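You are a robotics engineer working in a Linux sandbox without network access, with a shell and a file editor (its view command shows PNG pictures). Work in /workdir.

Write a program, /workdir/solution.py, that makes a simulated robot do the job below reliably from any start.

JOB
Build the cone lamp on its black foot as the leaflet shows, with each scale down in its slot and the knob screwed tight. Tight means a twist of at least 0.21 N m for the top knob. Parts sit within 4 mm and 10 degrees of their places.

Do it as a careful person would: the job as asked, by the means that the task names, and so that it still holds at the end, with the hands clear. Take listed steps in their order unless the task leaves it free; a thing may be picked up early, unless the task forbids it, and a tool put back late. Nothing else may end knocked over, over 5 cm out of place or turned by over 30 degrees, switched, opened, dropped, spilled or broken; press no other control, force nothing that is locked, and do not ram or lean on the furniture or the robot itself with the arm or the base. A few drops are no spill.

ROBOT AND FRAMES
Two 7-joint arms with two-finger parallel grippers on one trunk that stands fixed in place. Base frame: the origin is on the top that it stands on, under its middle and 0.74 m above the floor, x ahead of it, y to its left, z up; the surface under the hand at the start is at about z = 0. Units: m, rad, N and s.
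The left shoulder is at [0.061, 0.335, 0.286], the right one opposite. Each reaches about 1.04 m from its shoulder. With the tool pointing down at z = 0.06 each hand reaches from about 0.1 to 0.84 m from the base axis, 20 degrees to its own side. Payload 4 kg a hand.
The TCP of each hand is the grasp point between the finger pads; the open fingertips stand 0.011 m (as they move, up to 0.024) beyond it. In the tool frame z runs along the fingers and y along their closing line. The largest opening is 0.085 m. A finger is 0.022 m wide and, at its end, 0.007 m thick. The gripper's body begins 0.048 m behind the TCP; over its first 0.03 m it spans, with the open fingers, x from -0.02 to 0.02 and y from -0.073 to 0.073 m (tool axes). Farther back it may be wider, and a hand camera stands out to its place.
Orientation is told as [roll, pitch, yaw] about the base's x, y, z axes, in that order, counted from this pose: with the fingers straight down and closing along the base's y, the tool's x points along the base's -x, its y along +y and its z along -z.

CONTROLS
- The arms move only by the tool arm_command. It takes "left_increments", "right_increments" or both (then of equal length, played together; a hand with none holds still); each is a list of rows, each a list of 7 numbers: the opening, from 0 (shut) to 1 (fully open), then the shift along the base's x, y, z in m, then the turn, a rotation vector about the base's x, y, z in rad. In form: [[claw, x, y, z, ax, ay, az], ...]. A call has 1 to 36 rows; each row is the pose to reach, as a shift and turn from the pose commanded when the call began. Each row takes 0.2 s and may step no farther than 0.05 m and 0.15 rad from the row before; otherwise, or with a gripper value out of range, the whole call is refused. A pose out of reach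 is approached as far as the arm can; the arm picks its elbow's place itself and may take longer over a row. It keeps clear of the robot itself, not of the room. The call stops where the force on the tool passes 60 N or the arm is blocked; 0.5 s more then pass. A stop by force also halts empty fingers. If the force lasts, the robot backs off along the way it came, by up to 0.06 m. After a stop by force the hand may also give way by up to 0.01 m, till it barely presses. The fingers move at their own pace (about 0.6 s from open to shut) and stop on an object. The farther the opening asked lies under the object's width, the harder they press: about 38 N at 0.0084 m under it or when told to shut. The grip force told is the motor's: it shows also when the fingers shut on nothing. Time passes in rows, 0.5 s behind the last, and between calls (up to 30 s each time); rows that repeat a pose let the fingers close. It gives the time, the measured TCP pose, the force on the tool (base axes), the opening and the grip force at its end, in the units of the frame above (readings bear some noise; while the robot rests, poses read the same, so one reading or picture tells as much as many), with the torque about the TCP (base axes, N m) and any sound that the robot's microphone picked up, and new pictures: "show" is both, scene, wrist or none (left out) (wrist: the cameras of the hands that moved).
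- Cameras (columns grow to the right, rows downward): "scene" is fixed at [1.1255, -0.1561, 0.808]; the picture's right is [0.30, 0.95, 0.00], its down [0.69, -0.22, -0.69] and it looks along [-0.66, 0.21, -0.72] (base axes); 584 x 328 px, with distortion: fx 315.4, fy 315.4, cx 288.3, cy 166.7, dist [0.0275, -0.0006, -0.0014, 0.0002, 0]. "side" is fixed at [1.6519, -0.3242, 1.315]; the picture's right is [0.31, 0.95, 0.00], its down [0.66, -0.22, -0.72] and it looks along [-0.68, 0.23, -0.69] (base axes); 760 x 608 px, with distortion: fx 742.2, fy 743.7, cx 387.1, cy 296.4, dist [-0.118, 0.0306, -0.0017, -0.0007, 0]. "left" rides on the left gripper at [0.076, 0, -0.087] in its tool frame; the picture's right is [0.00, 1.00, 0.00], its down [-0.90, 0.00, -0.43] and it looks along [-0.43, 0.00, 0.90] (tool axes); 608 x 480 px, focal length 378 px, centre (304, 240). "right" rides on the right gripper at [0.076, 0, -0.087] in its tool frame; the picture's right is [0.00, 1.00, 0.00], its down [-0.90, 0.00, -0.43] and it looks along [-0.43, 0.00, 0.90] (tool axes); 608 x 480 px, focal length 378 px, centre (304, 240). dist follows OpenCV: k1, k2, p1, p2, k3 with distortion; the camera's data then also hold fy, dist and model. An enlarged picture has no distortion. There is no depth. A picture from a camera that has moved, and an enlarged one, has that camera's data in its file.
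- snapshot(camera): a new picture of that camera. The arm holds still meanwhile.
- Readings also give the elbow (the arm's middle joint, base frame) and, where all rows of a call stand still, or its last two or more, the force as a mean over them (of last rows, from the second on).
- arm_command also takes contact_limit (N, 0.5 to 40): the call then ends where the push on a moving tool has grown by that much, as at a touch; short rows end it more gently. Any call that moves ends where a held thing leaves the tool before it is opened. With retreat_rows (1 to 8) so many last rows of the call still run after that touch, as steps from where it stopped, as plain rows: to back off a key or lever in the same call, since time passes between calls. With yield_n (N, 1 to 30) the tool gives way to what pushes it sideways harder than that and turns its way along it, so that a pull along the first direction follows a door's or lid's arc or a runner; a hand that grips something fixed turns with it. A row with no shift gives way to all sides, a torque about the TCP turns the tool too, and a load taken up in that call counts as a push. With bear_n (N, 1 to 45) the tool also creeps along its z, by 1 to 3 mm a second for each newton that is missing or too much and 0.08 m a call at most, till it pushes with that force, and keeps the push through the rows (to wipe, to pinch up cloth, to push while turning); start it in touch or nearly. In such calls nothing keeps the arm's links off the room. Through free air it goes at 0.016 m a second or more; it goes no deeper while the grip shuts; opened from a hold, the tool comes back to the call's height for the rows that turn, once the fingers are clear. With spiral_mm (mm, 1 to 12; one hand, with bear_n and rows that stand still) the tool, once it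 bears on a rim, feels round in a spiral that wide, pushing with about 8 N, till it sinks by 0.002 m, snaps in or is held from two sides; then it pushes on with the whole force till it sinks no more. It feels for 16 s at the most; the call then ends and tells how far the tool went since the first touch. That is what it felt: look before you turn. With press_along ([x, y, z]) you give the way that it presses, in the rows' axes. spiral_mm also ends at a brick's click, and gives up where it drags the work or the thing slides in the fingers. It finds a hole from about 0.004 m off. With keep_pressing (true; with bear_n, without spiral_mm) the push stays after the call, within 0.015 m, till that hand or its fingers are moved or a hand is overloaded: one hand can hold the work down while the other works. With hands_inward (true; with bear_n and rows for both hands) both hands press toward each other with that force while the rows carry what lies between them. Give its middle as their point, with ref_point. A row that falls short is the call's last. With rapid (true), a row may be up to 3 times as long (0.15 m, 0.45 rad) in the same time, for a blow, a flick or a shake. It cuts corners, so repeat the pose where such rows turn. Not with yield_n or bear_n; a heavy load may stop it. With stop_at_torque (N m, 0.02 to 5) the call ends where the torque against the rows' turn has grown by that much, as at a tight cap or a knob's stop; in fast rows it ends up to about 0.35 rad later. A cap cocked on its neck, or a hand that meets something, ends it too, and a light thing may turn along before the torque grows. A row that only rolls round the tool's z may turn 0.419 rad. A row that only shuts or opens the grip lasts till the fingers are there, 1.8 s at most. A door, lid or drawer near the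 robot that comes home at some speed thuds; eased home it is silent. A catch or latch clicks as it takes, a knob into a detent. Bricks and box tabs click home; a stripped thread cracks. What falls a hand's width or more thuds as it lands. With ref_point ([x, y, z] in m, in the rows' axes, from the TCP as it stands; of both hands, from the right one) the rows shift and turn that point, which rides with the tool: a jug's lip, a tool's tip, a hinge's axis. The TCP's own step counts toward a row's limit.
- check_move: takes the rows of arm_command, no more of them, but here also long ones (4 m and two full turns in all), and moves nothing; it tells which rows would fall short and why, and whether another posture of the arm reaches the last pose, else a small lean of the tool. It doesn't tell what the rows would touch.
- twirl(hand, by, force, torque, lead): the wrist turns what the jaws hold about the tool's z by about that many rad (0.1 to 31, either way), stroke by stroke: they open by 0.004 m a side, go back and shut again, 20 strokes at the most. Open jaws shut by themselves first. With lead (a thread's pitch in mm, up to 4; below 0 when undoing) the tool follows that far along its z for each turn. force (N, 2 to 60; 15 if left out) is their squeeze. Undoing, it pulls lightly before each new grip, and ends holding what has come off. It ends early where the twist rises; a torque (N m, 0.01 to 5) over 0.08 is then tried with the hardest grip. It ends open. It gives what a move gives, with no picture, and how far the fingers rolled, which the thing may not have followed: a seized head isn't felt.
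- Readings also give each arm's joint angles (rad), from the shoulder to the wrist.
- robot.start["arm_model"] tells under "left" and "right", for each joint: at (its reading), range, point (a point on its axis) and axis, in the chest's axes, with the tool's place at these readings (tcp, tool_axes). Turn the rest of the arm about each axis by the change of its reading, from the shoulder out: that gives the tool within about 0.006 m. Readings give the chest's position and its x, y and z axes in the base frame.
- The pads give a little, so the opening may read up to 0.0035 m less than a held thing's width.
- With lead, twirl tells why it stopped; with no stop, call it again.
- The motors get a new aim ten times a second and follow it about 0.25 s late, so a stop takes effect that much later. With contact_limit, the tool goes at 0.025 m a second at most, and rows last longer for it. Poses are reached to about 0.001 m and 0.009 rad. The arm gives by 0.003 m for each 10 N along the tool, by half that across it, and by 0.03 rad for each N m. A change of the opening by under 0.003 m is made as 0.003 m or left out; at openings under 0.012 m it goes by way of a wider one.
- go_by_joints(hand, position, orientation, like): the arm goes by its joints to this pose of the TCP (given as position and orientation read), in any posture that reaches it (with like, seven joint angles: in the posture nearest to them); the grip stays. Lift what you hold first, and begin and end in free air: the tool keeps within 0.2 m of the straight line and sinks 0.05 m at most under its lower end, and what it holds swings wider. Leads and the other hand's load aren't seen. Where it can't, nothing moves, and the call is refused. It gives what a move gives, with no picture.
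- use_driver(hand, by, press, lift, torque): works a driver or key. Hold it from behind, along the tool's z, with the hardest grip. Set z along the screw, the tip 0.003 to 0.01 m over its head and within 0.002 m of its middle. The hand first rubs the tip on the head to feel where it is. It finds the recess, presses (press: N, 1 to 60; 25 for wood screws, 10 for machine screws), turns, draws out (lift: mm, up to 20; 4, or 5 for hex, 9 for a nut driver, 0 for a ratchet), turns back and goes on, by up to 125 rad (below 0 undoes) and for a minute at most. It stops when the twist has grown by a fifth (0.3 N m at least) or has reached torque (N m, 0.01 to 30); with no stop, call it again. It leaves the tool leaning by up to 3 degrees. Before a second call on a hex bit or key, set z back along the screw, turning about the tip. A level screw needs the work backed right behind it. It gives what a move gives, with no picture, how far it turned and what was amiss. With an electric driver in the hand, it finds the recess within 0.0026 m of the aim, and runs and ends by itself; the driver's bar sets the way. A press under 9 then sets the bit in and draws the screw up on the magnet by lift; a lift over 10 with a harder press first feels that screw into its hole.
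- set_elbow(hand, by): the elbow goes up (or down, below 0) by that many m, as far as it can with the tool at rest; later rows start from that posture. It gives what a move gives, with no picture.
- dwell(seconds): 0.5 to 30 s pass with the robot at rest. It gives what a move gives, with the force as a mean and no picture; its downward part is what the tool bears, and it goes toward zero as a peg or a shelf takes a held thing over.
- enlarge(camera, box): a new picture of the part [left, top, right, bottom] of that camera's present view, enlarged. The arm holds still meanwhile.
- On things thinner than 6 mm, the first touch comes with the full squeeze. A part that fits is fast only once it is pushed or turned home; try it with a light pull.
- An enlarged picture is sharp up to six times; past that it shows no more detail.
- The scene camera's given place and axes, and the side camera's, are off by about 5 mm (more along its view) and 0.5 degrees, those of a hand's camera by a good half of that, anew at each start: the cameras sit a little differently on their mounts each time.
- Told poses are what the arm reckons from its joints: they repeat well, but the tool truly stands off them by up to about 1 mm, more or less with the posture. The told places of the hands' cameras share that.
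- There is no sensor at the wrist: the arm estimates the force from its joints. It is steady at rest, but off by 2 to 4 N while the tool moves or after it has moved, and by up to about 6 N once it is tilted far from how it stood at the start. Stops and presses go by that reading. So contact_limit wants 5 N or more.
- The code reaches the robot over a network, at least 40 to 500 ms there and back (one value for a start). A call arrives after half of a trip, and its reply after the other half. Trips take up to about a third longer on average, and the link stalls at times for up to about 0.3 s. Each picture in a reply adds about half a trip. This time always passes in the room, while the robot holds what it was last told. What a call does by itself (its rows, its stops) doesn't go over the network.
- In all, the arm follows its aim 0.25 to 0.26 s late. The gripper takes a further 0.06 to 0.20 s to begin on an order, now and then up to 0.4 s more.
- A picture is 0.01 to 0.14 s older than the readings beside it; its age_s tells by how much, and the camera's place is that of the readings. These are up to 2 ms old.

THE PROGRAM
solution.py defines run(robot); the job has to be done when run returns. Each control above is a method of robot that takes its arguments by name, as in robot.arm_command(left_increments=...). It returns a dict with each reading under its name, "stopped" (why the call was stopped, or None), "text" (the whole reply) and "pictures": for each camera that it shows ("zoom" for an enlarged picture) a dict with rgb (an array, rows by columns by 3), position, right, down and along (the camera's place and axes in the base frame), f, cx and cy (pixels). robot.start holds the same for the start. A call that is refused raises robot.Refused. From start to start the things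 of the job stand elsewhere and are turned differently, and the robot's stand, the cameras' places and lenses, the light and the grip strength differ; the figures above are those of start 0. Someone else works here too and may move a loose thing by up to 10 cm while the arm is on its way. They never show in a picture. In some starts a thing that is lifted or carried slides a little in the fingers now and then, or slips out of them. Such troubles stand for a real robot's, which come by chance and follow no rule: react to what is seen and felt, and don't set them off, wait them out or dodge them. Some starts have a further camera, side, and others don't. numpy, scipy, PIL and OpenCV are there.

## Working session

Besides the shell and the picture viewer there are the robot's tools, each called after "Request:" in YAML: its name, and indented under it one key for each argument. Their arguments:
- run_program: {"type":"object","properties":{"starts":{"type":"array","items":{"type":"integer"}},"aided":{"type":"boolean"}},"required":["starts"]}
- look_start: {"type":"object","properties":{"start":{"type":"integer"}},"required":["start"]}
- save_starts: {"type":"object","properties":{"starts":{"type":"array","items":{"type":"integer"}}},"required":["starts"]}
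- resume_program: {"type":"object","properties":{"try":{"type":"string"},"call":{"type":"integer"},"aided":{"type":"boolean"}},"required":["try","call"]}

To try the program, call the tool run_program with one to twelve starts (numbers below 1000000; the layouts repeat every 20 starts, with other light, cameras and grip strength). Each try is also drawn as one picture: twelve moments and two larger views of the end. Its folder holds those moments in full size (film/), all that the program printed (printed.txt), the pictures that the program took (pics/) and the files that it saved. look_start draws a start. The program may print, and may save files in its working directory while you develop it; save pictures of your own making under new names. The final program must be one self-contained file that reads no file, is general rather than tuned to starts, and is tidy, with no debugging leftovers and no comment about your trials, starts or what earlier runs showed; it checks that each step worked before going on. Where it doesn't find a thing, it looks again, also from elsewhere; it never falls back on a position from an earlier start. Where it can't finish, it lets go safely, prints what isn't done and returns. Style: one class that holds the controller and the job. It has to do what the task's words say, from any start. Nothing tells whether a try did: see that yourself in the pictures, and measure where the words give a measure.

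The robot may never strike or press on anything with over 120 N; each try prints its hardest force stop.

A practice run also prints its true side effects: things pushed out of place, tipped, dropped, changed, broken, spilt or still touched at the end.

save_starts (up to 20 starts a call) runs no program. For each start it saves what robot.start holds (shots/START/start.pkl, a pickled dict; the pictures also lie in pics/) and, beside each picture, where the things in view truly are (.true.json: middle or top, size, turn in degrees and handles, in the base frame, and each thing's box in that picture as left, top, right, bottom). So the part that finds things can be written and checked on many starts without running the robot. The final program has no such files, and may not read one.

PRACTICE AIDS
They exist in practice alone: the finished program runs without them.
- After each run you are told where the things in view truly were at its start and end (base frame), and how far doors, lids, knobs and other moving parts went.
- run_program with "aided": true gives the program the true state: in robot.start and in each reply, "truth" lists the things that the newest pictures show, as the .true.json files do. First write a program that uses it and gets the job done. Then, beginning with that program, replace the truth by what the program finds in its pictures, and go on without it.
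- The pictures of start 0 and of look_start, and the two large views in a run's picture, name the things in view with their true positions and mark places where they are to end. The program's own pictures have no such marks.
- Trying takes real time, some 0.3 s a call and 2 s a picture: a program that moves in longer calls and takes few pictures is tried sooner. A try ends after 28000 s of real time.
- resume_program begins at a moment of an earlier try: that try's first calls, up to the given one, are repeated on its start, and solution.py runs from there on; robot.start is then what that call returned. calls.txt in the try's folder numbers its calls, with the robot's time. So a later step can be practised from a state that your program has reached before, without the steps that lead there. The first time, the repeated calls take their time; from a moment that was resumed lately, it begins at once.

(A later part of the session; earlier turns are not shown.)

```bash
cd /workdir && sed -n 1,480p src/e_job.py
```

```text
# ---------------------------------------------------------------- the controller and the job

WIDEST, PLAY, SAFE_HEIGHT = 85 * MM, 11 * MM, 0.25
OVERVIEWS = [(0, 0.33, 0.22, 170), (0, 0.56, 0.05, 140), (1, 0.66, -0.16, -170)]
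SECOND_VIEWS = [(1, 0.47, -0.15, -135), (0, 0.42, 0.12, 135), (0, 0.62, 0.2, 180), (1, 0.68, 0.0, -150)]
POST_VIEWS = [(135, -25, 0.52), (50, -25, 0.42), (135, -30, 0.39), (215, -30, 0.39), (270, -15, 0.39)]
MISSES = [(0, 0), (0, 0), (1.3, 0), (-1.3, 0), (0, 1.3), (0, -1.3)]
TOO_COSTLY, TWIST = 40, 0.35
RESTING = (0.01, 0.01, 0.005, 0.07, 0.07, 0.2)
DESCENT = pose(z=np.arange(6) * 0.025)[:, None]


class Lamp:
    """The controller and the job. A step that fails raises RuntimeError."""

    def __init__(self, robot):
        self.robot, self.readings, self.troubles = robot, dict(robot.start), (RuntimeError, ValueError, robot.Refused)
        self.hands = [Record(name=name, side=side, shoulder=np.array([0.0605, side * 0.3354, 0.2857]),
                             mount=pose(), opening=WIDEST, load=None, hold=None, grips=None)
                      for name, side in zip(HANDS, (1, -1))]
        for hand in self.hands:
            hand.aim, hand.trust = self.tcp(hand), 1
        self.things, self.kit, self.chance, self.misgrips = [], pose(), np.random.default_rng(0), []

    # ------------------------------------------------------------ moving

    def call(self, control, **arguments):
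        reply = getattr(self.robot, control)(**arguments)
        self.readings.update(reply)
        for hand in self.hands:
            if hand.load:
                hand.load.T = self.tcp(hand) @ hand.hold
        return reply

    def tcp(self, hand):
        T = pose(*self.readings[f"{hand.name}_position"])
        T[:3, :3] = Rotation.from_euler("xyz", self.readings[f"{hand.name}_orientation"]).as_matrix()
        return T @ tool()

    def width(self, hand):
        return self.readings[f"{hand.name}_opening"]

    def joints(self, hand):
        return self.readings[f"{hand.name}_joint angles"]

    def move(self, hand, poses, **options):
        """Plays poses and tells whether they ran to their end.

        Rows count from the commanded pose, which no reading tells: it is tracked here, and drawn
        toward the readings after moves through free air.
        """
        poses = np.concatenate([line(a, b, 0.041, 0.125) for a, b in zip([hand.aim, *poses], poses)])
        for chunk in np.array_split(poses, len(poses) // (37 if options else 17) + 1):
            turns = Rotation.from_matrix(chunk[:, :3, :3] @ hand.aim[:3, :3].T).as_rotvec()
            rows = np.c_[np.full(len(chunk), hand.opening / WIDEST), chunk[:, :3, 3] - hand.aim[:3, 3], turns]
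            reply = self.call("arm_command", **{f"{hand.name}_increments": rows.tolist()}, **options)
            miss = twist(inv(chunk[-1]) @ self.tcp(hand))
            if hand.load and ("left the tool" in (reply["stopped"] or "")
                              or self.width(hand) < hand.grips.width - 6 * MM):
                self.lose(hand)
            if reply["stopped"] or "bear_n" in options or norm(miss[:3]) > 8 * MM:
                hand.aim, hand.trust = self.tcp(hand), 1
                return False
            hand.trust = min(hand.trust + (not options), 8)
            hand.aim = chunk[-1] @ pose(*(miss * (not options) / hand.trust))
        return True

    def lose(self, hand):
        """Notes that the load has slipped out, and where it has most likely come to rest."""
        part, hand.load, hand.aim, hand.trust = hand.load, None, self.tcp(hand), 1
        below = [home for home in (part.origin, part.target) if home and norm((home.T - part.T)[:2, 3]) < 0.02]
        part.T = below[0].T if below else pose(z=MAT_TOP - carry(part.T, part.shape.cloud)[:, 2].min()) @ part.T
        part.seat, part.seen = self.foot if below and below[0].seat is self.foot else None, False
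        self.set_fingers(hand, hand.grips.width + PLAY)
        raise RuntimeError(f"the {part.shape.name} slipped out of the fingers")

    def feel(self, hand, goal, limit=8, step=4 * MM):
        """Goes straight to a pose unless something is touched on the way."""
        start, trust, way = hand.aim, hand.trust, goal[:3, 3] - hand.aim[:3, 3]
        arrived = self.move(hand, line(start, goal, step, 0.03), contact_limit=limit)
        if not arrived and "row's line" in (self.readings["stopped"] or ""):
            part = (hand.aim[:3, 3] - start[:3, 3]) @ way / max(way @ way, 1e-9)
            hand.aim, hand.trust = between(start, goal, part), trust
        return arrived

    def glide(self, hand, goal):
        """Goes slowly and straight to a pose nearby."""
        if not self.move(hand, line(hand.aim, goal, 0.012, 0.05)):
            raise RuntimeError(f"the {hand.name} hand was stopped on its way")

    def set_fingers(self, hand, opening):
        hand.opening, aim, trust = float(np.clip(opening, 0, WIDEST)), hand.aim, hand.trust
        if self.move(hand, np.array([aim, aim])):
            hand.aim, hand.trust = aim, trust

    def travel(self, hand, goal, opening=None):
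        """Goes to a pose through free air, once the other hand is out of the way."""
        for other in self.hands:
            if other is not hand or abs(self.joints(hand)[2]) > (1.2 if hand.load else 0.8):
                self.park(other)
        self.go(hand, goal, opening)

    def park(self, hand):
        """Takes a hand out of the way; an arm whose elbow has swung aside goes there by its joints."""
        position, yaw = [0.42, hand.side * 0.42, 0.4], hand.side * 170 * DEG
        if norm(position - hand.aim[:3, 3]) > 0.03 and abs(self.joints(hand)[2]) < 0.8:
            self.go(hand, pose(*position) @ tool(yaw))
        if abs(self.joints(hand)[2]) > 0.4:
            balls, tree = self.balls(hand, hand.opening), self.obstacles(hand.load)
            self.move(hand, self.risen(hand, hand.aim, balls, tree, 0.36)[None])
            with contextlib.suppress(self.robot.Refused):
                self.call("go_by_joints", hand=hand.name, position=position, orientation=[0, 0, yaw], like=ELBOW_UP)
                hand.aim, hand.trust = self.tcp(hand), 1
            if norm(position - hand.aim[:3, 3]) > 0.03:
                self.go(hand, pose(*position) @ tool(yaw))

    def go(self, hand, goal, opening=None):
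        """Goes to a pose: straight if it is near, else over everything, and by feel where the way is tight."""
        start, tree = hand.aim, self.obstacles(hand.load)
        opening = hand.opening if opening is None else opening
        balls = [self.balls(hand, width) for width in (hand.opening, opening)]
        direct = np.concatenate([[start], line(start, goal, 0.015, 0.06)])
        efforts = self.effort(hand, direct, np.vstack(balls), tree)
        if len(direct) < 9 and efforts.max() <= min(efforts[[0, -1]].max(), 4) + 0.5:
            legs = [(direct[1:], opening)]
        else:
            first, last = (self.risen(hand, T, b, tree) for T, b in zip((start, goal), balls))
            legs = [(line(start, first, 0.03), hand.opening), (sweep(hand.shoulder, first, last), opening),
                    (line(last, goal, 0.02), opening)]
        for poses, hand.opening in legs:
            tight = self.effort(hand, poses, self.balls(hand, hand.opening), tree).max() > 10
            if not self.move(hand, poses, **({"contact_limit": 20} if tight else {})):
                raise RuntimeError(f"the {hand.name} hand was stopped on its way")

    def risen(self, hand, T, balls, tree, height=SAFE_HEIGHT):
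        """The pose over T in which the hand and its load pass over everything."""
        outward = unit(np.r_[T[:2, 3] - hand.shoulder[:2], 0])
        choices = []
        for angle, shift in itertools.product((0, 10, -10, 20, 30, 40), (0, -0.05, 0.05)):
            top = pose(*(T[:3, 3] + shift * outward), *(np.cross(outward, (0, 0, 1)) * angle * DEG))
            top[:3, :3] = top[:3, :3] @ T[:3, :3]
            top[2, 3] += max(height - (carry(top, balls[:, :3])[:, 2] - balls[:, 3]).min(), 0)
            efforts = self.effort(hand, line(T, top, 0.015, 0.06), balls, tree)
            choices.append((np.minimum(efforts, 100).sum() / 3 + abs(angle) / 20 + abs(shift) * 10, top))
        return min(choices, key=lambda choice: choice[0])[1]

    # ------------------------------------------------------------ room

    def floor(self, points):
        on_mat = (np.abs(carry(inv(self.kit), points)[..., :2]) < (0.42, 0.172)).all(-1)
        return MAT_TOP * on_mat

    def obstacles(self, without=None, scene=None):
        clouds = [carry(thing.T, thing.shape.cloud) for thing in scene or self.things if thing is not without]
        return cKDTree(np.concatenate([np.zeros((1, 3)), *clouds]), balanced_tree=False, compact_nodes=False)

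    @staticmethod
    def balls(hand, opening):
        if not hand.load:
            return hand_balls(opening)
        points = carry(hand.hold, thinned(hand.load.shape.cloud, 8 * MM))
        return np.vstack([hand_balls(hand.grips.width), np.c_[points, np.tile([0, 6 * MM], (len(points), 1))]])

    def effort(self, hand, tools, balls, tree):
        """For each tool pose, a cost for straining the arm and for coming close to things."""
        cost = strain(hand.shoulder, tools)
        tools = tools[np.isfinite(cost)]
        centres = np.concatenate([carry(tools, balls[:, :3]), arm_points(hand.shoulder, tools)], 1)
        balls = np.vstack([balls, ARM_BALLS])
        gaps = centres[..., 2] - self.floor(centres)
        for size in np.unique(balls[:, 3] + balls[:, 4]):
            alike = balls[:, 3] + balls[:, 4] == size
            gaps[:, alike] = np.minimum(gaps[:, alike], tree.query(centres[:, alike], distance_upper_bound=size)[0])
        cost[np.isfinite(cost)] += crowding(gaps - balls[:, 3], balls[:, 4])
        return cost

    def doubt(self, tools):
        """For each tool pose, a cost for being like those that have just been tried in vain."""
        return sum(3 * (length(twist(inv(T) @ tools) / np.repeat([0.04, 0.5], 3)) < 1) for T in self.misgrips)

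    def plans(self, part, goals, rise, grips=None, scene=None):
        """For each goal, the cheapest way to take a part and bring it down there from rise above."""
        grips = grips or part.shape.grips
        grasps, balls = part.T @ grips.tools, hand_balls(grips.width + PLAY)
        everything, others, there = self.obstacles(None, scene), self.obstacles(part, scene), self.obstacles(part)
        lifts = [(0, 0, 0.045)]
        if not part.seat:
            lifts += [-0.075 * unit(grasps[:, :3, 2] * (1, 1, 0)) + (0, 0, 0.012),
                      0.06 * unit((0, 0, 0.2) - grasps[:, :3, 2]), 0.055 * unit(part.T[:3, 2] + (0, 0, 1.2))]
        lifts = [np.broadcast_to(lift, (len(grasps), 3)) for lift in lifts]
        stages = [(k / 9, 0) for k in range(10)] + [(1, k * 0.01) for k in range(1, 7)]
        ways = np.array([[k * lift + (0, 0, up) for k, up in stages] for lift in lifts])
        load = carry(part.T, thinned(part.shape.cloud, 8 * MM))
        gaps = others.query(load + ways[:, 2:, :, None], distance_upper_bound=5 * MM)[0].min((1, 3))
        scraping = np.where(gaps < 2.5 * MM, 20, gaps < 5 * MM) * (not part.seat) + np.sign(range(len(lifts)))[:, None]
        best = [Record(cost=np.inf) for _ in goals]
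        for hand in self.hands:
            taking = self.effort(hand, pose(*np.moveaxis(ways[:, :10:3], -1, 0)) @ grasps, balls, everything).max(1)
            taking += scraping + self.doubt(grasps) + grips.costs + 0.1 * np.abs(posture(hand.shoulder, grasps)[:, 0])
            fit = np.argsort(taking.min(0))[:50]
            tools = pose(z=np.array([0, 0.5, 1]) * rise)[:, None, None] @ goals[:, None] @ grips.tools[fit]
            totals = self.effort(hand, tools, balls, there).max(0) + taking.min(0)[fit]
            totals += 0.1 * np.abs(posture(hand.shoulder, tools[0])[..., 3:] - (0, 1.2, 0)).sum(-1)
            for k, row in enumerate(totals):
                grip = fit[row.argmin()]
                if row.min() < best[k].cost:
                    best[k] = Record(cost=row.min(), hand=hand, grips=grips, grip=grips.tools[grip], index=k,
                                     lift=lifts[taking[:, grip].argmin()][grip])
        return best

    def plan(self, *arguments, **options):
        return min(self.plans(*arguments, **options), key=lambda plan: plan.cost)

    def crowd(self, part, over=-1):
        """All but a part as seen from above, with the shade to come, as far as it stands over a height."""
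        points = self.obstacles(part, [*self.things, Record(shape=SHADE, T=self.foot.T)]).data[::3]
        return cKDTree(points[points[:, 2] > over, :2])

    def free_places(self, part):
        """Upright poses on the mat, well away from everything."""
        spots = self.kit @ spread(x=(0.22, 0.02), y=(0.12, 0.02))
        hands = [hand for hand in self.hands if hand.load is part] or self.hands
        far = np.min([length(spots[:, :2, 3] - hand.shoulder[:2]) for hand in hands], 0)
        worth = np.minimum(self.crowd(part).query(spots[:, :2, 3])[0], 0.12) - 0.5 * np.maximum(far - 0.58, 0)
        best = spots[np.argsort(-worth)[:3], None] @ pose(z=MAT_TOP, rz=np.arange(12) * 30 * DEG)
        return best.reshape(-1, 4, 4)

    def drags(self, part):
        """Ways to slide a part over the mat toward open space, hooked by a slot or pushed with the shut fingertips."""
        others, everything, crowd, balls = self.obstacles(part), self.obstacles(), self.crowd(part, 0.04), hand_balls(0)
        load = carry(part.T, thinned(part.shape.cloud, 8 * MM))
        middle, holes = load.mean(0), carry(part.T, part.slots.reshape(-1, 4, 4)[:, :3, 3])
        for yaw, hand, hooked in itertools.product(np.arange(24) * 15 * DEG, self.hands, {False, len(holes) > 0}):
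            ways = np.outer(np.arange(13) * 0.02, pose(rz=yaw)[:3, 0])
            shifts = ways if hooked else ways[[0, *range(12)]]
            scraping = others.query(load + shifts[:, None], distance_upper_bound=0.01)[0].min(1) < 4 * MM
            barred = scraping & shifts.any(1) | (self.floor(middle + shifts + ways[[0, 2], None]) == 0).any(0)
            cramped = np.maximum(0.1 - crowd.query((middle + shifts)[:, :2])[0], 0)
            tools = hooks(holes[(holes - holes.mean(0)) @ ways[1] > -1e-9], yaw) if hooked else pushers(load, yaw)
            ends = np.array([tools, pose(z=0.02) @ tools if hooked else tools @ pose(z=-0.05)])
            entry = np.concatenate([np.linspace(*ends, 3), DESCENT[1:] @ ends[1]])
            entering = self.effort(hand, entry, balls, others if hooked else everything).max(0) + self.doubt(tools)
            fit = np.argsort(entering)[:30]
            along = pose(*ways.T)[:, None] @ entry[:None if hooked else 1, None, fit]
            sliding = self.effort(hand, along, balls, others)
            efforts = np.maximum.accumulate(np.maximum(sliding[0], entering[fit]) + 100 * barred[:, None])
            costs = 4 * np.maximum(efforts, sliding.max(0))
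            costs += (not hooked) * (3 - np.cos(4 * (heading(tools[fit]) - yaw)))
            costs += (200 * cramped + 10 * length(ways) + 100 * (length(shifts) < 0.03))[:, None]
            far, k = np.unravel_index(costs.argmin(), costs.shape)
            yield Record(cost=costs.min(), hand=hand, hooked=hooked, ends=ends[:, fit[k]], way=ways[far])

    # ------------------------------------------------------------ looking

    def look(self, hand, *things, margin=12 * MM):
        """A picture from a hand's camera: all of it, or enlarged round some things."""
        if things:
            eye = Record(T=self.tcp(hand) @ CAMERA @ hand.mount, f=378.0, centre=np.array([304, 240]))
            pixels = project(eye, np.concatenate([carry(thing.T, thing.shape.cloud) for thing in things]))
            border = margin * resolution(eye, things[0].T)
            low = np.clip(pixels.min(0) - border, 0, (508, 400))
            high = np.clip(pixels.max(0) + border, low + (100, 80), (608, 480))
            picture = self.call("enlarge", camera=hand.name, box=[int(v) for v in (*low, *high)])["pictures"]["zoom"]
        else:
            picture = self.call("snapshot", camera=hand.name)["pictures"][hand.name]
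        told = pose(*picture["position"])
        told[:3, :3] = Rotation.from_matrix(np.c_[picture["right"], picture["down"], picture["along"]]).as_matrix()
        return Record(rgb=picture["rgb"], hand=hand, told=told, T=told @ hand.mount, f=picture["f"], slopes={},
                      centre=np.array([picture["cx"], picture["cy"]]) - 0.5,
                      root=cv2.GaussianBlur(np.sqrt(picture["rgb"].astype(np.float32) + 8), (0, 0), 0.8),
                      fingers=carry(self.tcp(hand), finger_faces(self.width(hand))))

    def station(self, hand, x, y, z, yaw, tilt=-25):
        """Puts a hand's camera at a place; with this tilt it looks straight down."""
        T = tool(yaw * DEG, tilt * DEG)
        self.travel(hand, pose(*((x, y, z) - (T @ CAMERA)[:3, 3])) @ T, WIDEST)

    def overviews(self, stations):
        views = []
        for index, x, y, yaw in stations:
            self.station(self.hands[index], x, y, 0.52, yaw)
            views.append(self.look(self.hands[index]))
        return views

    def screens(self, *without):
        return faces_of(self.others(*without))

    def others(self, *without):
        return [thing for thing in self.things if not any(thing is w for w in without)]

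    def add(self, shape, T, seat=None):
        self.things.append(Record(shape=shape, T=T, seat=seat, seen=True, origin=None, target=None,
                                  slots=np.array(getattr(shape, "slots", []))))
        return self.things[-1]

    def seated_on(self, base):
        return [thing for thing in self.things if thing.seat is base]

    def shift(self, base, change):
        """Notes that a thing has moved, and all that sits on it."""
        base.T = change @ base.T
        for thing in self.seated_on(base):
            self.shift(thing, change)

    def calibrate(self, hand):
        """Looks down the post from several sides, to find it and how the camera sits on the hand."""
        views = []
        for yaw, tilt, height in POST_VIEWS:
            self.station(hand, *self.foot.T[:2, 3], height, hand.side * yaw, tilt)
            views.append(self.look(hand, self.foot))
        post, unknowns = self.foot.T, np.zeros(10)
        for reach, turn in ((0.012, 30 * DEG), (0.002, 0)):
            sightings = []
            for view, (shape, height, step) in itertools.product(views, ((FOOT_RIM, 0.0245, 1.5 * MM),
                                                                         (POST_TIP, HEX_TOP, 0.4 * MM))):
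                view.T, tip = view.told @ hand.mount, shape is POST_TIP
                guesses = post @ spread(x=(reach, step), y=(reach, step), rz=(turn * tip, 10 * DEG))
                fit = locate(shape, post, [view], guesses, (0.01, 0.01, 0.01, 1e-4, 1e-4, 0.1 if tip else 1e-4), step)
                if fit.share > 0.4:
                    sightings.append(Record(seen=inv(view.T) @ fit.T @ pose(z=height), told=view.told, height=height,
                                            tip=tip, yaw=heading(inv(self.foot.T) @ fit.T)))
            if min(sum(s.tip == tip for s in sightings) for tip in (True, False)) < 3:
                raise RuntimeError("the post doesn't show clearly")
            unknowns[9] = np.angle(sum(np.exp(6j * s.yaw) for s in sightings if s.tip)) / 6
            unknowns = least_squares(self.post_errors, unknowns, x_scale=1e-3, loss="soft_l1", args=(sightings,)).x
            hand.mount, post = pose(*unknowns[:6]), self.foot.T @ pose(*unknowns[6:9], rz=unknowns[9])
        self.foot.T = pose(*post[:2, 3], rz=heading(post))

    def post_errors(self, unknowns, sightings):
        mount, post = pose(*unknowns[:6]), self.foot.T @ pose(*unknowns[6:9], rz=unknowns[9])
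        errors = [*(unknowns[:3] / (4 * MM)), *(unknowns[3:6] / 0.007), unknowns[8] / (0.3 * MM)]
        for s in sightings:
            due = inv(s.told @ mount) @ post @ pose(z=s.height)
            a, b = due[:3, 3], s.seen[:3, 3]
            errors += [*((unit(a) - unit(b)) * norm(a) / (0.2 * MM)),
                       wrap(6 * heading(inv(s.seen) @ due)) / 0.024 if s.tip else (norm(a) - norm(b)) / (0.5 * MM)]
        return errors

    def find(self, shape, views, level, give):
        """Searches the views for a shape, and new ones from elsewhere if they don't show it."""
        for stations in ([], SECOND_VIEWS[:2], SECOND_VIEWS[2:]):
            views += self.overviews(stations)
            fit = detect(shape, views, level, give, self.screens())
            if merit(fit) > (0.52 if hasattr(shape, "grips") else 0.4):
                break
        if merit(fit) < 0.4:
            raise RuntimeError(f"the {shape.name} was not found")
        return fit.T

    def survey(self):
        """Finds the foot, the racks with their scales, and the loose parts."""
        self.things = []
        for hand in self.hands:
            self.park(hand)
        views = self.overviews(OVERVIEWS)
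        rim = self.find(FOOT_RIM, views, MAT_TOP, (0.01, 0.01, 1e-3, 1e-4, 1e-4, 1e-4))
        self.foot = self.add(FOOT, pose(*rim[:2, 3]))
        for hand in self.hands[::-1]:
            self.calibrate(hand)
            self.station(hand, *self.foot.T[:2, 3], 0.52, hand.side * 135)
            views.append(self.look(hand))
        for view in views:
            view.T = view.told @ view.hand.mount
        self.racks, self.scales, give = [], [], (0.01, 0.01, 1e-3, 0.003, 0.003, 0.1)
        for shape, kind in zip(RACKS, SCALES):
            T = self.find(shape, views, RACK_TOP, give)
            T = max((refine(shape, T @ pose(y=y), views, give, 4 * MM, self.screens()) for y in (0, -0.1, 0.1)),
                    key=merit).T
            self.racks.append(self.add(shape.board, pose(*T[:2, 3], RACK_TOP, rz=heading(T))))
            self.scales.append([self.add(kind, self.racks[-1].T @ slot, self.racks[-1]) for slot in shape.slots])
        along = unit(self.racks[0].T[:3, 3] - self.racks[1].T[:3, 3])
        self.kit = pose(*(self.racks[0].T[:2, 3] + self.racks[1].T[:2, 3]) / 2, rz=np.arctan2(along[1], along[0]))
        for fixture in (LEAFLET, PEG):
            self.add(fixture, self.kit)
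        *self.rings, self.sleeve, self.knob = (self.add(shape, self.find(shape, views, MAT_TOP / 2, RESTING))
                                               for shape in (*RINGS, SLEEVE, KNOB))

    def inspect(self, hand, part):
        """Looks closely at a part, and tells whether it is about where it should be."""
        views, screens = [self.look(hand, part)], self.screens(part)
        if part.seat:
            fit = locate(part.shape, part.T, views, part.T @ spread(x=(4 * MM, MM), y=(4 * MM, MM)),
                         (0.003, 0.003, 0.0007, 0.02, 0.04, 0.03), MM, screens)
        else:
            guesses = spread(x=(6 * MM, 1.5 * MM), y=(6 * MM, 1.5 * MM), z=(6 * MM, 3 * MM)) @ part.T
            fit = locate(part.shape, part.T, views, guesses, RESTING, 1.5 * MM, screens)
        if merit(fit) < 0.35:
            return False
        part.T = fit.T
        self.measure_turn(part, views[0])
        if part.seat and hasattr(part.seat.shape, "kind") and lean(fit.T) < 2 * DEG:
            slot = inv(part.seat.T) @ fit.T
            part.seat.slots[self.slot_of(part)] = pose(*slot[:2, 3], rz=heading(slot))
        return True

    def measure_turn(self, part, view):
        """Finds by a ring's slots whether it has turned about its own axis."""
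        if len(part.slots):
            give, screens = (0.002, 0.002, 0.001, 0.01, 0.01, 0.02), self.screens(part)
            kept = refine(part.shape, part.T, [view], give, MM, screens)
            turned = locate(part.shape, part.T, [view], part.T @ spread(rz=(np.pi / len(part.slots), 0.02)), give,
                            1.5 * MM, screens)
            if turned.share > kept.share + 0.06:
                part.T = turned.T

    @staticmethod
    def slot_of(scale):
        return length((scale.seat.T @ scale.seat.slots - scale.T)[:, :3, 3]).argmin()

    def look_down(self, thing, height):
        """A whole picture from over a thing, taken with a free hand."""
        hand = min(self.hands, key=lambda hand: bool(hand.load) + norm(thing.T[:2, 3] - hand.shoulder[:2]))
        x, y = thing.T[:2, 3] - hand.shoulder[:2]
        spot = hand.shoulder[:2] + unit(np.array([x, y])) * np.clip(np.hypot(x, y), 0.33, 0.65)
        self.station(hand, *spot, height, np.arctan2(-y, -x) / DEG)
        return self.look(hand)

    def look_round(self, point, *things):
        """Pictures of a point from four sides, as slanted as a hand can reach: whole, or enlarged round some things."""
        views, tree = [], self.obstacles()
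        tilt, aside, distance = np.array(list(itertools.product((10, 0, -10, -20), (0.2, -0.2, 0.6), (0.4, 0.32)))).T
        for yaw in heading(self.kit) + np.arange(4) * np.pi / 2:
            eyes = tool(yaw + aside, tilt * DEG) @ CAMERA
            eyes[:, :3, 3] = point - distance[:, None] * eyes[:, :3, 2]
            tools, liking = eyes @ inv(CAMERA), tilt / 8 - 3 * np.abs(aside) + 10 * distance
            costs = np.array([self.effort(hand, tools, hand_balls(WIDEST), tree) - liking for hand in self.hands])
            index, best = np.unravel_index(costs.argmin(), costs.shape)
            if costs.min() < TOO_COSTLY:
                self.travel(self.hands[index], tools[best], WIDEST)
                views.append(self.look(self.hands[index], *things, margin=0.05))
        return views

    def glimpses(self, part):
        """Fits of a part that may lie any way, the likeliest first, from ever more pictures."""
        perches = [part.T, *(home.T for home in (part.origin, part.target) if home)]
        if part.target and part.target.seat is self.foot:
            perches.append(pose(z=HEX_TOP - part.target.T[2, 3]) @ part.target.T)
        views, screens = [self.look_down(part, 0.42)], self.screens(part)
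        for reach, stations in ((0, []), (0.06, []), (0.06, []), (0.12, OVERVIEWS), (0.2, SECOND_VIEWS)):
            views += self.overviews(stations)
            fits = tumbled(part.shape, views, perches, reach, self.others(part), self.chance) if reach else []
            fits += [refine(part.shape, T, views, RESTING, 4 * MM, screens) for T in perches]
            yield sorted([*fits, detect(part.shape, views, MAT_TOP / 2, RESTING, screens)], key=weight, reverse=True)
            if not reach:
                views += self.look_round(np.r_[part.T[:2, 3], max(part.T[2, 3], 0.12) / 2])

    def proof(self, part, T):
        """How well close looks from several sides bear out a part's pose, and the pose that they give."""
        views = self.look_round(carry(T, part.shape.cloud).mean(0), Record(shape=part.shape, T=T))
        T = refine(part.shape, T, views, np.repeat([5 * MM, 0.1], 3), 7 * MM, self.screens(part)).T
        guesses = spread(x=(3 * MM, MM), y=(3 * MM, MM), z=(3 * MM, 1.5 * MM)) @ T
        fits = [locate(part.shape, T, [view], guesses, np.repeat([2 * MM, 0.05], 3), MM, self.screens(part))
                for view in views]
        shares, counts = np.array([(0.2, 25), *((fit.share, fit.count) for fit in fits)]).T
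        return np.exp(np.average(np.log(shares + 0.05), weights=counts)) - 0.05, T

    def search(self, part):
        """Finds a part that is not where it was; a scale that has fallen into a slot sits there."""
        if part.seat and self.follow(part.seat):
            return
        part.seat, part.seen, tried = None, False, []
        for fits in self.glimpses(part):
            fresh = (fit for fit in fits if weight(fit) > 0.27 and all(differ(part.shape, fit.T, T) for _, T in tried))
            for fit in itertools.islice(fresh, 2):
                worth, T = self.proof(part, fit.T)
                tried.append((worth + weight(fit), fit.T))
                if tried[-1][0] > 0.85:
                    return self.found(part, T)
        worth, T = max(tried, key=lambda trial: trial[0], default=(0, None))
        if worth < 0.62:
            raise RuntimeError(f"the {part.shape.name} was not found")
        self.found(part, T)

    def found(self, part, T):
        part.T, part.seen = T, True
        for base, slot in self.homes(part):
            if self.sits(part.T, base.T @ slot):
                part.T, part.seat = base.T @ slot, base
```

```bash
cd /workdir && sed -n 480,980p src/e_job.py
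```

```text
                part.T, part.seat = base.T @ slot, base

    @staticmethod
    def sits(T, place, distance=3 * MM, angle=6 * DEG):
        error = twist(inv(place) @ T)
        return norm(error[:3]) < distance and norm(error[3:]) < angle

    def follow(self, stand):
        """Finds the foot or a rack anew, with all that sits on it, and tells whether it has moved."""
        while stand.seat:
            stand = stand.seat
        members = [stand, *self.seated_on(stand)]
        members += [scale for member in members[1:] for scale in self.seated_on(member)]
        whole = join(*(moved(inv(stand.T) @ member.T, member.shape) for member in members), name=stand.shape.name)
        guesses = stand.T @ spread(x=(0.11, 5 * MM), y=(0.11, 5 * MM), rz=(0.5, 0.05))
        fit = locate(whole, stand.T, [self.look_down(stand, 0.52)], guesses, (0.01, 0.01, 1e-4, 1e-4, 1e-4, 0.05),
                     4 * MM, self.screens(*members))
        if merit(fit) < 0.35:
            raise RuntimeError(f"the {stand.shape.name} was not found")
        change = inv(stand.T) @ fit.T
        self.shift(stand, fit.T @ inv(stand.T))
        return norm(change[:2, 3]) + 0.1 * abs(heading(change)) > 3 * MM

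    def check_lamp(self, hand, *things, turn=0.0):
        """Finds the lamp's axis by its topmost part, and that part's yaw if it may have turned."""
        top = [self.foot, *self.seated_on(self.foot)][-1]
        view, scales = self.look(hand, top, *things, margin=8 * MM), self.seated_on(top)
        if hasattr(top.shape, "slots"):
            heads = (moved(top.slots[self.slot_of(scale)], HEAD) for scale in scales)
            shape = join(top.shape, *heads, name=top.shape.name)
        else:
            tip = moved(inv(top.T) @ self.foot.T, POST_TIP)
            shape = join(FOOT_RIM if top is self.foot else top.shape, tip, name=top.shape.name)
        guesses = top.T @ spread(x=(3 * MM, MM), y=(3 * MM, MM), rz=(turn, 0.02))
        fit = locate(shape, top.T, [view], guesses, (0.002, 0.002, 0.0004, 0.002, 0.002, turn / 2 + 0.004), MM,
                     self.screens(top))
        if merit(fit) < 0.18:
            return None
        self.shift(self.foot, pose(*(fit.T - top.T)[:2, 3]))
        self.shift(top, pose(*fit.T[:3, 3], rz=heading(fit.T)) @ inv(top.T) if top.seat else pose())
        return view

    def measure_hold(self, hand, view):
        """Finds how the load sits in the fingers now."""
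        part, tcp = hand.load, self.tcp(hand)
        pads = pose(z=fingertip(hand.grips.width) - 6 * MM)
        shape, T, screens = moved(inv(pads) @ hand.hold, part.shape), tcp @ pads, self.screens(part)
        fit = refine(shape, T, [view], (0.0005, 0.0007, 0.0005, 0.01, 0.02, 0.01), 1.5 * MM, screens)
        sunk = pose(z=np.array([0, -8, -16]) * MM)[:, None] @ T
        for swing in (0.3, 1.1):
            guesses = (sunk @ spread(x=(6 * MM, MM), z=(6 * MM, 2 * MM), ry=(swing, 0.03))).reshape(-1, 4, 4)
            slid = locate(shape, T, [view], guesses, (0.003, 0.001, 0.003, 0.02, 0.1, 0.02), MM, screens)
            fit = slid if slid.share > fit.share + 0.12 else fit
            if merit(fit) > 0.35:
                break
        if merit(fit) < 0.3:
            raise RuntimeError(f"the {part.shape.name} doesn't show in the fingers")
        part.T = fit.T @ inv(pads) @ hand.hold
        self.measure_turn(part, view)
        hand.hold = inv(tcp) @ part.T

    # ------------------------------------------------------------ handling

    def take(self, part, goals, rise, grips=None):
        """Picks a part up in a way that suits one of the goals, and gives that plan."""
        plan = self.seize(part, goals, rise, grips)
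        self.feel(plan.hand, pose(*(0.27 * plan.lift)) @ plan.hand.aim, 30)
        self.glide(plan.hand, pose(*plan.lift) @ part.origin.T @ plan.grip)
        return plan

    def seize(self, part, goals, rise, grips):
        for looks in range(6):
            plan = self.plan(part, goals, rise, grips)
            if plan.cost > TOO_COSTLY:
                if not looks:
                    self.search(part)
                raise RuntimeError(f"there is no way to bring the {part.shape.name} to its place")
            hand, lift, expected = plan.hand, pose(*plan.lift), part.T
            self.travel(hand, lift @ part.T @ plan.grip, plan.grips.width + PLAY)
            if not self.inspect(hand, part):
                self.search(part)
            elif self.sits(part.T, expected, 8 * MM, 9 * DEG) and self.grasp(hand, part, plan.grips, plan.grip, lift):
                return plan
        raise RuntimeError(f"the {part.shape.name} could not be taken")

    def grasp(self, hand, part, grips, grip, lift):
        """Goes in and shuts the fingers; draws back if the part is not between them."""
        goal = part.T @ grip
        self.glide(hand, lift @ goal)
        self.feel(hand, goal)
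        if norm(self.tcp(hand)[:3, 3] - goal[:3, 3]) < 4 * MM:
            self.set_fingers(hand, grips.width - 10 * MM)
            if -4.5 * MM < self.width(hand) - grips.width < 2 * MM:
                hand.load, hand.hold, hand.grips = part, inv(self.tcp(hand)) @ part.T, grips
                part.origin, part.target, part.seat = Record(T=part.T, seat=part.seat), None, None
                self.misgrips.clear()
                return True
        self.misgrips.append(goal)
        self.set_fingers(hand, grips.width + PLAY)
        self.glide(hand, lift @ goal)
        return False

    def release(self, hand, seat):
        """Eases off, lets go and draws back."""
        self.feel(hand, pose(z=self.tcp(hand)[2, 3] - hand.aim[2, 3]) @ hand.aim, 30)
        hand.load.seat, hand.load = seat, None
        self.set_fingers(hand, hand.grips.width + PLAY)
        self.feel(hand, pose(z=15 * MM) @ hand.aim, 15)
        self.glide(hand, pose(z=0.035) @ hand.aim)

    def lower(self, hand, goal, entry):
        """Brings the load down through a mouth that it meets at entry above its goal.

        Where it binds, the hand follows the way it is pushed aside. Tells whether it is home.
        """
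        final, height = goal @ inv(hand.hold), entry
        self.glide(hand, pose(z=entry + 3 * MM) @ final)
        for depth, step in ((entry - 7 * MM, 1.5 * MM), (3 * MM, 4 * MM), (-2.5 * MM, 1.5 * MM)):
            stalls = 0
            while height > depth + 1.5 * MM:
                self.feel(hand, pose(z=depth) @ final, 9, step)
                before, height = height, hand.load.T[2, 3] - goal[2, 3]
                if height < max(depth, 0.5 * MM) + 1.8 * MM:
                    break
                stalls += height > before - 0.5 * MM
                if stalls > 2 or height > entry - 0.5 * MM:
                    return False
                final = pose(*(self.tcp(hand) - hand.aim)[:2, 3]) @ final
        return True

    def hover(self, hand, base, place, rise):
        """Holds the load over its place, with both freshly measured, and gives that place's pose."""
        for _ in range(3):
            over = pose(z=rise) @ base.T @ place @ inv(hand.hold)
            if base is self.foot:
                back, side = -unit(over[:3, 0] * (1, 1, 0)), over[:3, 1]
                over = min((pose(*(0.08 * (back + k * side))) @ over for k in (1, -1)),
                           key=lambda T: strain(hand.shoulder, T))
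            self.travel(hand, over)
            if base.seat or base is self.foot:
                view = self.check_lamp(hand, hand.load)
            else:
                view = self.look(hand, hand.load)
            if view:
                self.measure_hold(hand, self.look(hand, hand.load) if base is self.foot else view)
                tools = pose(z=np.array([0, rise])) @ base.T @ place @ inv(hand.hold)
                if self.effort(hand, tools, hand_balls(hand.grips.width), self.obstacles(hand.load)).max() > TOO_COSTLY:
                    raise RuntimeError(f"the {hand.load.shape.name} has slid too far in the fingers")
                self.glide(hand, tools[1])
                hand.load.target = Record(T=base.T @ place, seat=base)
                return base.T @ place
            self.follow(base)
        raise RuntimeError("the lamp doesn't show clearly")

    def put(self, hand, base, place, entry, rise):
        """Fits the load to a place on a thing and lets go; after a miss it looks again and aims aside."""
        part = hand.load
        for aside in MISSES:
            goal = self.hover(hand, base, place, rise)
            if self.lower(hand, pose(*(goal[:3, :2] @ aside * MM)) @ goal, entry):
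                self.release(hand, base)
                part.T = pose(z=part.T[2, 3] - goal[2, 3]) @ goal
                return
            self.feel(hand, pose(z=goal[2, 3] + rise - part.T[2, 3]) @ hand.aim, 30)
        raise RuntimeError(f"the {part.shape.name} doesn't go in")

    def ease(self, hand, goals):
        """For each goal, the cost of bringing the load down there as it is held, and of letting go."""
        tools = DESCENT @ goals @ inv(hand.hold)
        return self.effort(hand, tools, hand_balls(hand.grips.width + PLAY), self.obstacles(hand.load)).max(0)

    def set_down(self, hand, places):
        """Stands the load on the table, in the best of some places."""
        costs = self.ease(hand, places)
        if costs.min() > TOO_COSTLY:
            return self.lay_down(hand)
        goal = places[costs.argmin()]
        self.travel(hand, pose(z=0.03) @ goal @ inv(hand.hold))
        self.measure_hold(hand, self.look(hand, hand.load))
        self.glide(hand, pose(z=0.012) @ goal @ inv(hand.hold))
        self.feel(hand, pose(z=-3 * MM) @ goal @ inv(hand.hold), 7, 1.5 * MM)
        self.release(hand, None)

    def lay_down(self, hand):
        """Lowers the load on to a free piece of the mat however it is held, and lets go."""
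        part = hand.load
        overs = pose(*(self.free_places(part)[::12] - part.T)[:, :2, 3].T) @ hand.aim
        overs[:, 2, 3] += MAT_TOP + 0.03 - carry(part.T, part.shape.cloud)[:, 2].min()
        overs = (pose(z=np.arange(6) * 0.03)[:, None] @ overs).reshape(-1, 4, 4)
        over = overs[np.argmin(self.ease(hand, overs @ hand.hold) + 100 * overs[:, 2, 3])]
        self.travel(hand, over)
        self.feel(hand, pose(z=-0.06) @ over)
        part.seen = False
        self.release(hand, None)

    def vacant(self, base):
        return np.delete(base.slots, [self.slot_of(scale) for scale in self.seated_on(base)], axis=0)

    def homes(self, part):
        """The vacant slots for a scale, in the racks and in its ring, each with the thing that has it."""
        rings = [ring for ring, kind in zip(self.rings, SCALES) if kind is part.shape]
        return [(base, slot) for base in (*self.racks, *rings) if rings for slot in self.vacant(base)]

    def stow(self, hand):
        """Frees a hand: a scale goes into a vacant slot, in a rack if it can, and anything else on to the table."""
        part, homes = hand.load, self.homes(hand.load)
        if not homes:
            return self.set_down(hand, np.array([part.origin.T, *self.free_places(part)]))
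        costs = self.ease(hand, np.array([base.T @ slot for base, slot in homes]))
        if costs.min() > TOO_COSTLY:
            return self.lay_down(hand)
        self.put(hand, *homes[np.argmin(costs + [8 * bool(base.seat) for base, _ in homes])], TAB, 0.02)

    def set_aside(self, part):
        """Brings a part toward a free piece of the mat: by standing it there, from hand to hand, or by sliding it."""
        places = self.free_places(part)
        cost = self.plan(part, places, 0.03).cost
        if cost > TOO_COSTLY and self.makeshift(part):
            self.set_down(self.hand_over(part), self.free_places(part))
        elif cost < 10 or not self.drag(part):
            self.set_down(self.take(part, places, 0.03).hand, places)

    def drag(self, part):
        """Slides a part to where it is easier to take, and tells whether there is such a way."""
        best, before = min(self.drags(part), key=lambda choice: choice.cost), part.T
        if best.cost > TOO_COSTLY:
            return False
        hand, part.seen = best.hand, False
        self.misgrips.append(best.ends[0])
        self.travel(hand, best.ends[1], 0)
        if not best.hooked or self.inspect(hand, part):
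            start, clear = pose(*(part.T - before)[:2, 3]) @ best.ends
            self.glide(hand, clear)
            touched = not self.feel(hand, pose(z=-0.01 * best.hooked) @ start, 7 if best.hooked else 12, 2 * MM)
            if touched == best.hooked:
                start = pose(z=-1.5 * MM * best.hooked) @ hand.aim
                self.glide(hand, start)
                self.feel(hand, pose(*best.way) @ start, 14)
                slid = pose(*(hand.aim - start)[:2, 3])
                part.T, clear = slid @ part.T, slid @ clear if best.hooked else clear
                self.glide(hand, clear if best.hooked else start)
            self.glide(hand, clear)
        return True

    def makeshift(self, part):
        """The kind of makeshift by which a part is best taken, if any, with room for the other hand in its costs."""
        plans = [Record(cost=TOO_COSTLY, grips=None)]
        for kind in getattr(part.shape, "makeshifts", []):
            grips = part.shape.passing_grips
            room = np.min([clash(kind.tools, kind.width + PLAY, T, grips.width + PLAY) for T in grips.tools], 0)
            kind = Record(tools=kind.tools, width=kind.width, costs=kind.costs + room)
            plans.append(self.plan(part, part.T[None], 0.03, kind))
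        return min(plans, key=lambda plan: plan.cost).grips

    def meeting(self, giver, taker):
        """The giver's pose and the taker's grip with which the load passes best from hand to hand."""
        grips, tree = giver.load.shape.passing_grips, self.obstacles(giver.load)
        poses = pose(0.42, 0, 0.42) @ any_way(self.chance, 4000)
        giving, taking = poses[:, None] @ inv(giver.hold), poses[:, None] @ grips.tools
        costs = grips.costs + clash(grips.tools, grips.width + PLAY, inv(giver.hold), giver.grips.width + PLAY)
        for hand, tools, width in ((giver, giving, giver.grips.width), (taker, taking, grips.width)):
            costs = costs + self.effort(hand, tools, hand_balls(width), tree)
            costs += strain(hand.shoulder, tools @ pose(z=-0.11)) + 4 * tools[..., 1:3, 2] @ (hand.side, 0.5)
        if costs.min() > TOO_COSTLY:
            raise RuntimeError(f"the hands can't pass the {giver.load.shape.name} to each other")
        best, grip = np.unravel_index(costs.argmin(), costs.shape)
        return giving[best, 0], grips.tools[grip]

    def hand_over(self, part):
        """Takes a part by a makeshift and passes it to the other hand, which it gives."""
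        plan = self.take(part, part.T[None], 0.03, self.makeshift(part))
        giver, taker = sorted(self.hands, key=lambda hand: hand is not plan.hand)
        giving, grip = self.meeting(giver, taker)
        self.travel(giver, giving)
        with contextlib.suppress(RuntimeError):
            self.measure_hold(giver, self.look(giver, part))
        grips, origin = part.shape.passing_grips, part.origin
        for distance in (0.11, 0.045):
            lift = pose(*(-distance * (part.T @ grip)[:3, 2]))
            self.go(taker, lift @ part.T @ grip, grips.width + PLAY)
            if not self.inspect(taker, part):
                raise RuntimeError(f"the {part.shape.name} doesn't show in the fingers")
            giver.hold = inv(self.tcp(giver)) @ part.T
        if not self.grasp(taker, part, grips, grip, lift):
            raise RuntimeError(f"the {part.shape.name} could not be handed over")
        giver.load, part.origin = None, origin
        self.set_fingers(giver, giver.grips.width + PLAY)
        self.glide(giver, giver.aim @ pose(z=-0.11))
        return taker

    def recover(self):
        """Empties the hands."""
        for hand in self.hands:
            with contextlib.suppress(RuntimeError):
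                if hand.load:
                    self.stow(hand)
            if hand.load:
                self.lay_down(hand)

    def attempt(self, step, *arguments):
        """Runs a step, and begins it anew where it went wrong."""
        for tries_left in reversed(range(8)):
            try:
                self.recover()
                return step(*arguments)
            except self.troubles as trouble:
                if not tries_left:
                    raise
                print(f"Trying again: {trouble}.")

    # ------------------------------------------------------------ the steps of the leaflet

    def make_reachable(self, part, goals, rise, limit=TOO_COSTLY, scene=None):
        for bound in (limit, limit, limit, TOO_COSTLY, TOO_COSTLY):
            if not part.seen:
                self.search(part)
            if self.plan(part, goals, rise, scene=scene).cost < bound:
                return
            self.set_aside(part)

    def thread(self, part):
        """Puts the sleeve or a ring on the post, down to what is there already."""
        height = FOOT_TOP + sum(below.shape.height for below in self.seated_on(self.foot) if below is not part)
        places = pose(z=height, rz=np.arange(30, 390, 60 if part.shape.fold else 15) * DEG)
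        if part.shape is SLEEVE:
            places = np.concatenate([places, places @ pose(z=SLEEVE.height, rx=np.pi)])
        if part.shape.fold == 3:  # the leaflet has one small scale pointing to its reader's right
            places = places[np.cos(3 * heading(inv(self.kit) @ self.foot.T @ places)) < 0.1]
        if part.seat is not self.foot:
            rise = POST_TOP + 0.014 - height
            self.make_reachable(part, self.foot.T @ places, rise)
            plan = self.take(part, self.foot.T @ places, rise)
            self.put(plan.hand, self.foot, places[plan.index], HEX_TOP - height, rise)
        part.T = pose(*self.foot.T[:2, 3], height, rz=heading(part.T))
        self.things.sort(key=lambda thing: thing is part)
        hand = self.nearest_hand(part)
        self.set_fingers(hand, WIDEST)
        if not self.check_lamp(hand, turn=0.1 * bool(part.shape.fold)):
            part.seat, part.seen = None, False
            raise RuntimeError(f"the {part.shape.name} doesn't show on the post")

    def nearest_hand(self, thing):
        return min(self.hands, key=lambda hand: norm((hand.aim - thing.T)[:3, 3]))

    def clear_round_foot(self):
        """Moves the loose parts to which the scales would bar the way."""
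        goals = self.foot.T @ pose(z=POST_TOP, rz=np.arange(12) * 30 * DEG)
        later = [thing for thing in self.things if thing is not self.sleeve and thing is not self.rings[0]]
        for part in (*self.rings[1:], self.knob):
            self.make_reachable(part, goals, 0.01, 5, [*later, Record(shape=SHADE, T=self.foot.T)])

    def insert_scale(self, ring, scales):
        """Brings the next scale to a slot of its ring; one that can't go there is put into a better place first."""
        waiting, slots = [scale for scale in scales if scale.seat is not ring], self.vacant(ring)
        for scale in waiting:
            if not scale.seat:
                return self.retrieve(scale)
        if not waiting:
            return
        costs = np.minimum([[plan.cost for plan in self.plans(scale, ring.T @ slots, 0.02)] for scale in waiting], 100)
        k, slot = min(zip(*linear_sum_assignment(costs)), key=lambda pair: costs[pair])
        scale = waiting[k]
        if costs[k, slot] > TOO_COSTLY:
            return self.move_up(scale, ring.T @ slots[slot])
        hand = self.take(scale, ring.T @ slots[[slot]], 0.02).hand
        self.put(hand, ring, slots[slot], TAB, 0.02)
        self.set_fingers(hand, WIDEST)
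        if not self.confirm(scale, self.check_lamp(hand, scale, turn=0.08) or self.look(hand, scale)):
            raise RuntimeError(f"a {scale.shape.name} doesn't sit in its slot")

    def move_up(self, scale, goal):
        """Puts a scale into a rack's slot from which it can be brought to its goal."""
        homes = [(base, slot) for base, slot in self.homes(scale) if not base.seat]
        if not homes:
            raise RuntimeError(f"there is no way to bring the {scale.shape.name} to its place")
        places = np.array([rack.T @ slot for rack, slot in homes])
        onward = [self.plan(Record(shape=scale.shape, T=T, seat=scale.seat), goal[None], 0.02).cost for T in places]
        best = np.argmin(np.add(onward, [plan.cost for plan in self.plans(scale, places, 0.02)]))
        self.put(self.take(scale, places[[best]], 0.02).hand, *homes[best], TAB, 0.02)

    def retrieve(self, scale):
        """Finds a fallen scale and puts it into a vacant slot; where its head is out of reach it changes hands."""
        self.search(scale)
        if scale.seat:
            return
        for base, slot in self.homes(scale):
            if base.seat and self.sits(scale.T, base.T @ slot, 8.5 * MM, 25 * DEG):
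                return self.straighten(scale, base, slot)
        goals, grips = np.array([base.T @ slot for base, slot in self.homes(scale)]), scale.shape.steep_grips
        if self.plan(scale, goals, 0.02, grips).cost < TOO_COSTLY:
            self.stow(self.take(scale, goals, 0.02, grips).hand)
        elif self.makeshift(scale):
            self.stow(self.hand_over(scale))
        elif not self.drag(scale):
            raise RuntimeError(f"there is no way to take the fallen {scale.shape.name}")

    def straighten(self, scale, ring, slot):
        """Pushes a scale home that stands cocked in a slot; a pull would take the ring along."""
        goal = ring.T @ slot
        hand = self.seize(scale, goal[None], 0.02, scale.shape.steep_grips).hand
        for height in (scale.T[2, 3] - goal[2, 3], -2.5 * MM):
            self.feel(hand, pose(z=height) @ goal @ inv(hand.hold), 9, 1.5 * MM)
        self.release(hand, ring)

    def confirm(self, scale, view):
        """Tells whether a scale shows down in its slot; if it doesn't, it counts as loose."""
        slot = scale.seat.T @ scale.seat.slots[self.slot_of(scale)]
        fit = refine(scale.shape, slot, [view], (0.001, 0.001, 0.003, 0.03, 0.05, 0.03), 2 * MM, self.screens(scale))
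        scale.T = fit.T
        if merit(fit) < 0.3 or not self.sits(fit.T, slot):
            scale.seat = None
        return bool(scale.seat)

    def review(self, ring):
        """Looks at a full ring from above, and tells whether all its scales sit in their slots."""
        hand, scales = self.nearest_hand(ring), self.seated_on(ring)
        self.station(hand, *ring.T[:2, 3], 0.42, hand.side * 135)
        if not self.check_lamp(hand, turn=0.08):
            self.follow(ring)
        view = self.look(hand, *scales)
        return all([self.confirm(scale, view) for scale in scales])

    def fill(self, tier):
        """Brings scales to a ring until all its slots are seen to hold one."""
        ring, scales = self.rings[tier], self.scales[tier]
        for _ in range(3 * len(scales) + 3):
            if len(self.vacant(ring)):
                self.attempt(self.insert_scale, ring, scales)
            elif self.attempt(self.review, ring):
                return
        raise RuntimeError(f"not all {scales[0].shape.name}s sit in their slots")

    def set_knob(self):
        """Slips the knob over the stud, down to where the thread begins."""
        places, rise = pose(z=THREAD_TOP, rz=np.arange(16) * 22.5 * DEG), POST_TOP + 0.014 - THREAD_TOP
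        self.make_reachable(self.knob, self.foot.T @ places, rise)
        plan = self.take(self.knob, self.foot.T @ places, rise)
        hand = plan.hand
        for _ in range(4):
            final = self.hover(hand, self.foot, places[plan.index], rise) @ inv(hand.hold)
            self.glide(hand, pose(z=rise - 0.011) @ final)
            self.feel(hand, pose(z=-2 * MM) @ final, 7, 2 * MM)
            if self.knob.T[2, 3] > THREAD_TOP + 3 * MM:
                self.move(hand, np.array([hand.aim] * 3), bear_n=8, spiral_mm=3, press_along=[0, 0, -1])
            if self.knob.T[2, 3] < THREAD_TOP + 3 * MM:
                return self.release(hand, self.foot)
            self.feel(hand, pose(z=rise) @ final, 30)
        raise RuntimeError("the knob doesn't go over the stud")

    def tighten_knob(self):
        """Turns the knob down until it is seen on its seat and has taken the twist."""
        grips, tight = KNOB.turning_grips, False
        for _ in range(8):
            self.knob.T = pose(*self.knob.T[:3, 3], rz=heading(self.knob.T))
            plan = self.plan(self.knob, self.knob.T[None], 0.03, grips)
            hand, grip = plan.hand, pose(rz=heading(self.knob.T)) @ plan.grip
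            self.travel(hand, pose(z=0.03) @ self.knob.T @ plan.grip, grips.width + PLAY)
            if not self.inspect(hand, self.knob):
                self.follow(self.foot)
                continue
            if tight and self.knob.T[2, 3] < HEX_TOP + 2 * MM:
                return
            self.glide(hand, pose(*self.knob.T[:3, 3]) @ grip)
            reply = self.call("twirl", hand=hand.name, by=25, torque=TWIST, lead=1)
            tight = "torque asked for" in (reply["stopped"] or "")
            hand.aim, hand.trust, hand.opening = self.tcp(hand), 1, max(self.width(hand), grips.width + PLAY)
            self.knob.T[2, 3] = max(hand.aim[2, 3] - grip[2, 3], HEX_TOP)
            self.glide(hand, pose(z=0.03) @ hand.aim @ pose(rz=-0.2 * hand.side * self.joints(hand)[6]))
        raise RuntimeError("the knob is not tight")

    def build(self):
        """Does the job; where it can't go on, it lets go and tells what is left."""
        steps = [("finding the parts", partial(self.attempt, self.survey)),
                 ("making room", partial(self.attempt, self.clear_round_foot)),
                 ("the sleeve", lambda: self.attempt(self.thread, self.sleeve))]
        for tier, (plate, kind) in enumerate(zip(RINGS, SCALES)):
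            steps += [(f"the {plate.name}", lambda tier=tier: self.attempt(self.thread, self.rings[tier])),
                      (f"the {kind.name}s", partial(self.fill, tier))]
        steps += [("the knob", partial(self.attempt, self.set_knob)),
                  ("tightening the knob", partial(self.attempt, self.tighten_knob))]
        try:
            while steps:
                steps[0][1]()
                steps.pop(0)
            print("The lamp is built and the knob is tight.")
        except self.troubles as trouble:
            print(f"Stopping: {trouble}. Not done: {', '.join(name for name, _ in steps)}.")
        self.withdraw()

    def withdraw(self):
        """Leaves both hands empty and clear of everything."""
        for step in (self.recover, *(partial(self.park, hand) for hand in self.hands)):
            with contextlib.suppress(*self.troubles):
                step()
```

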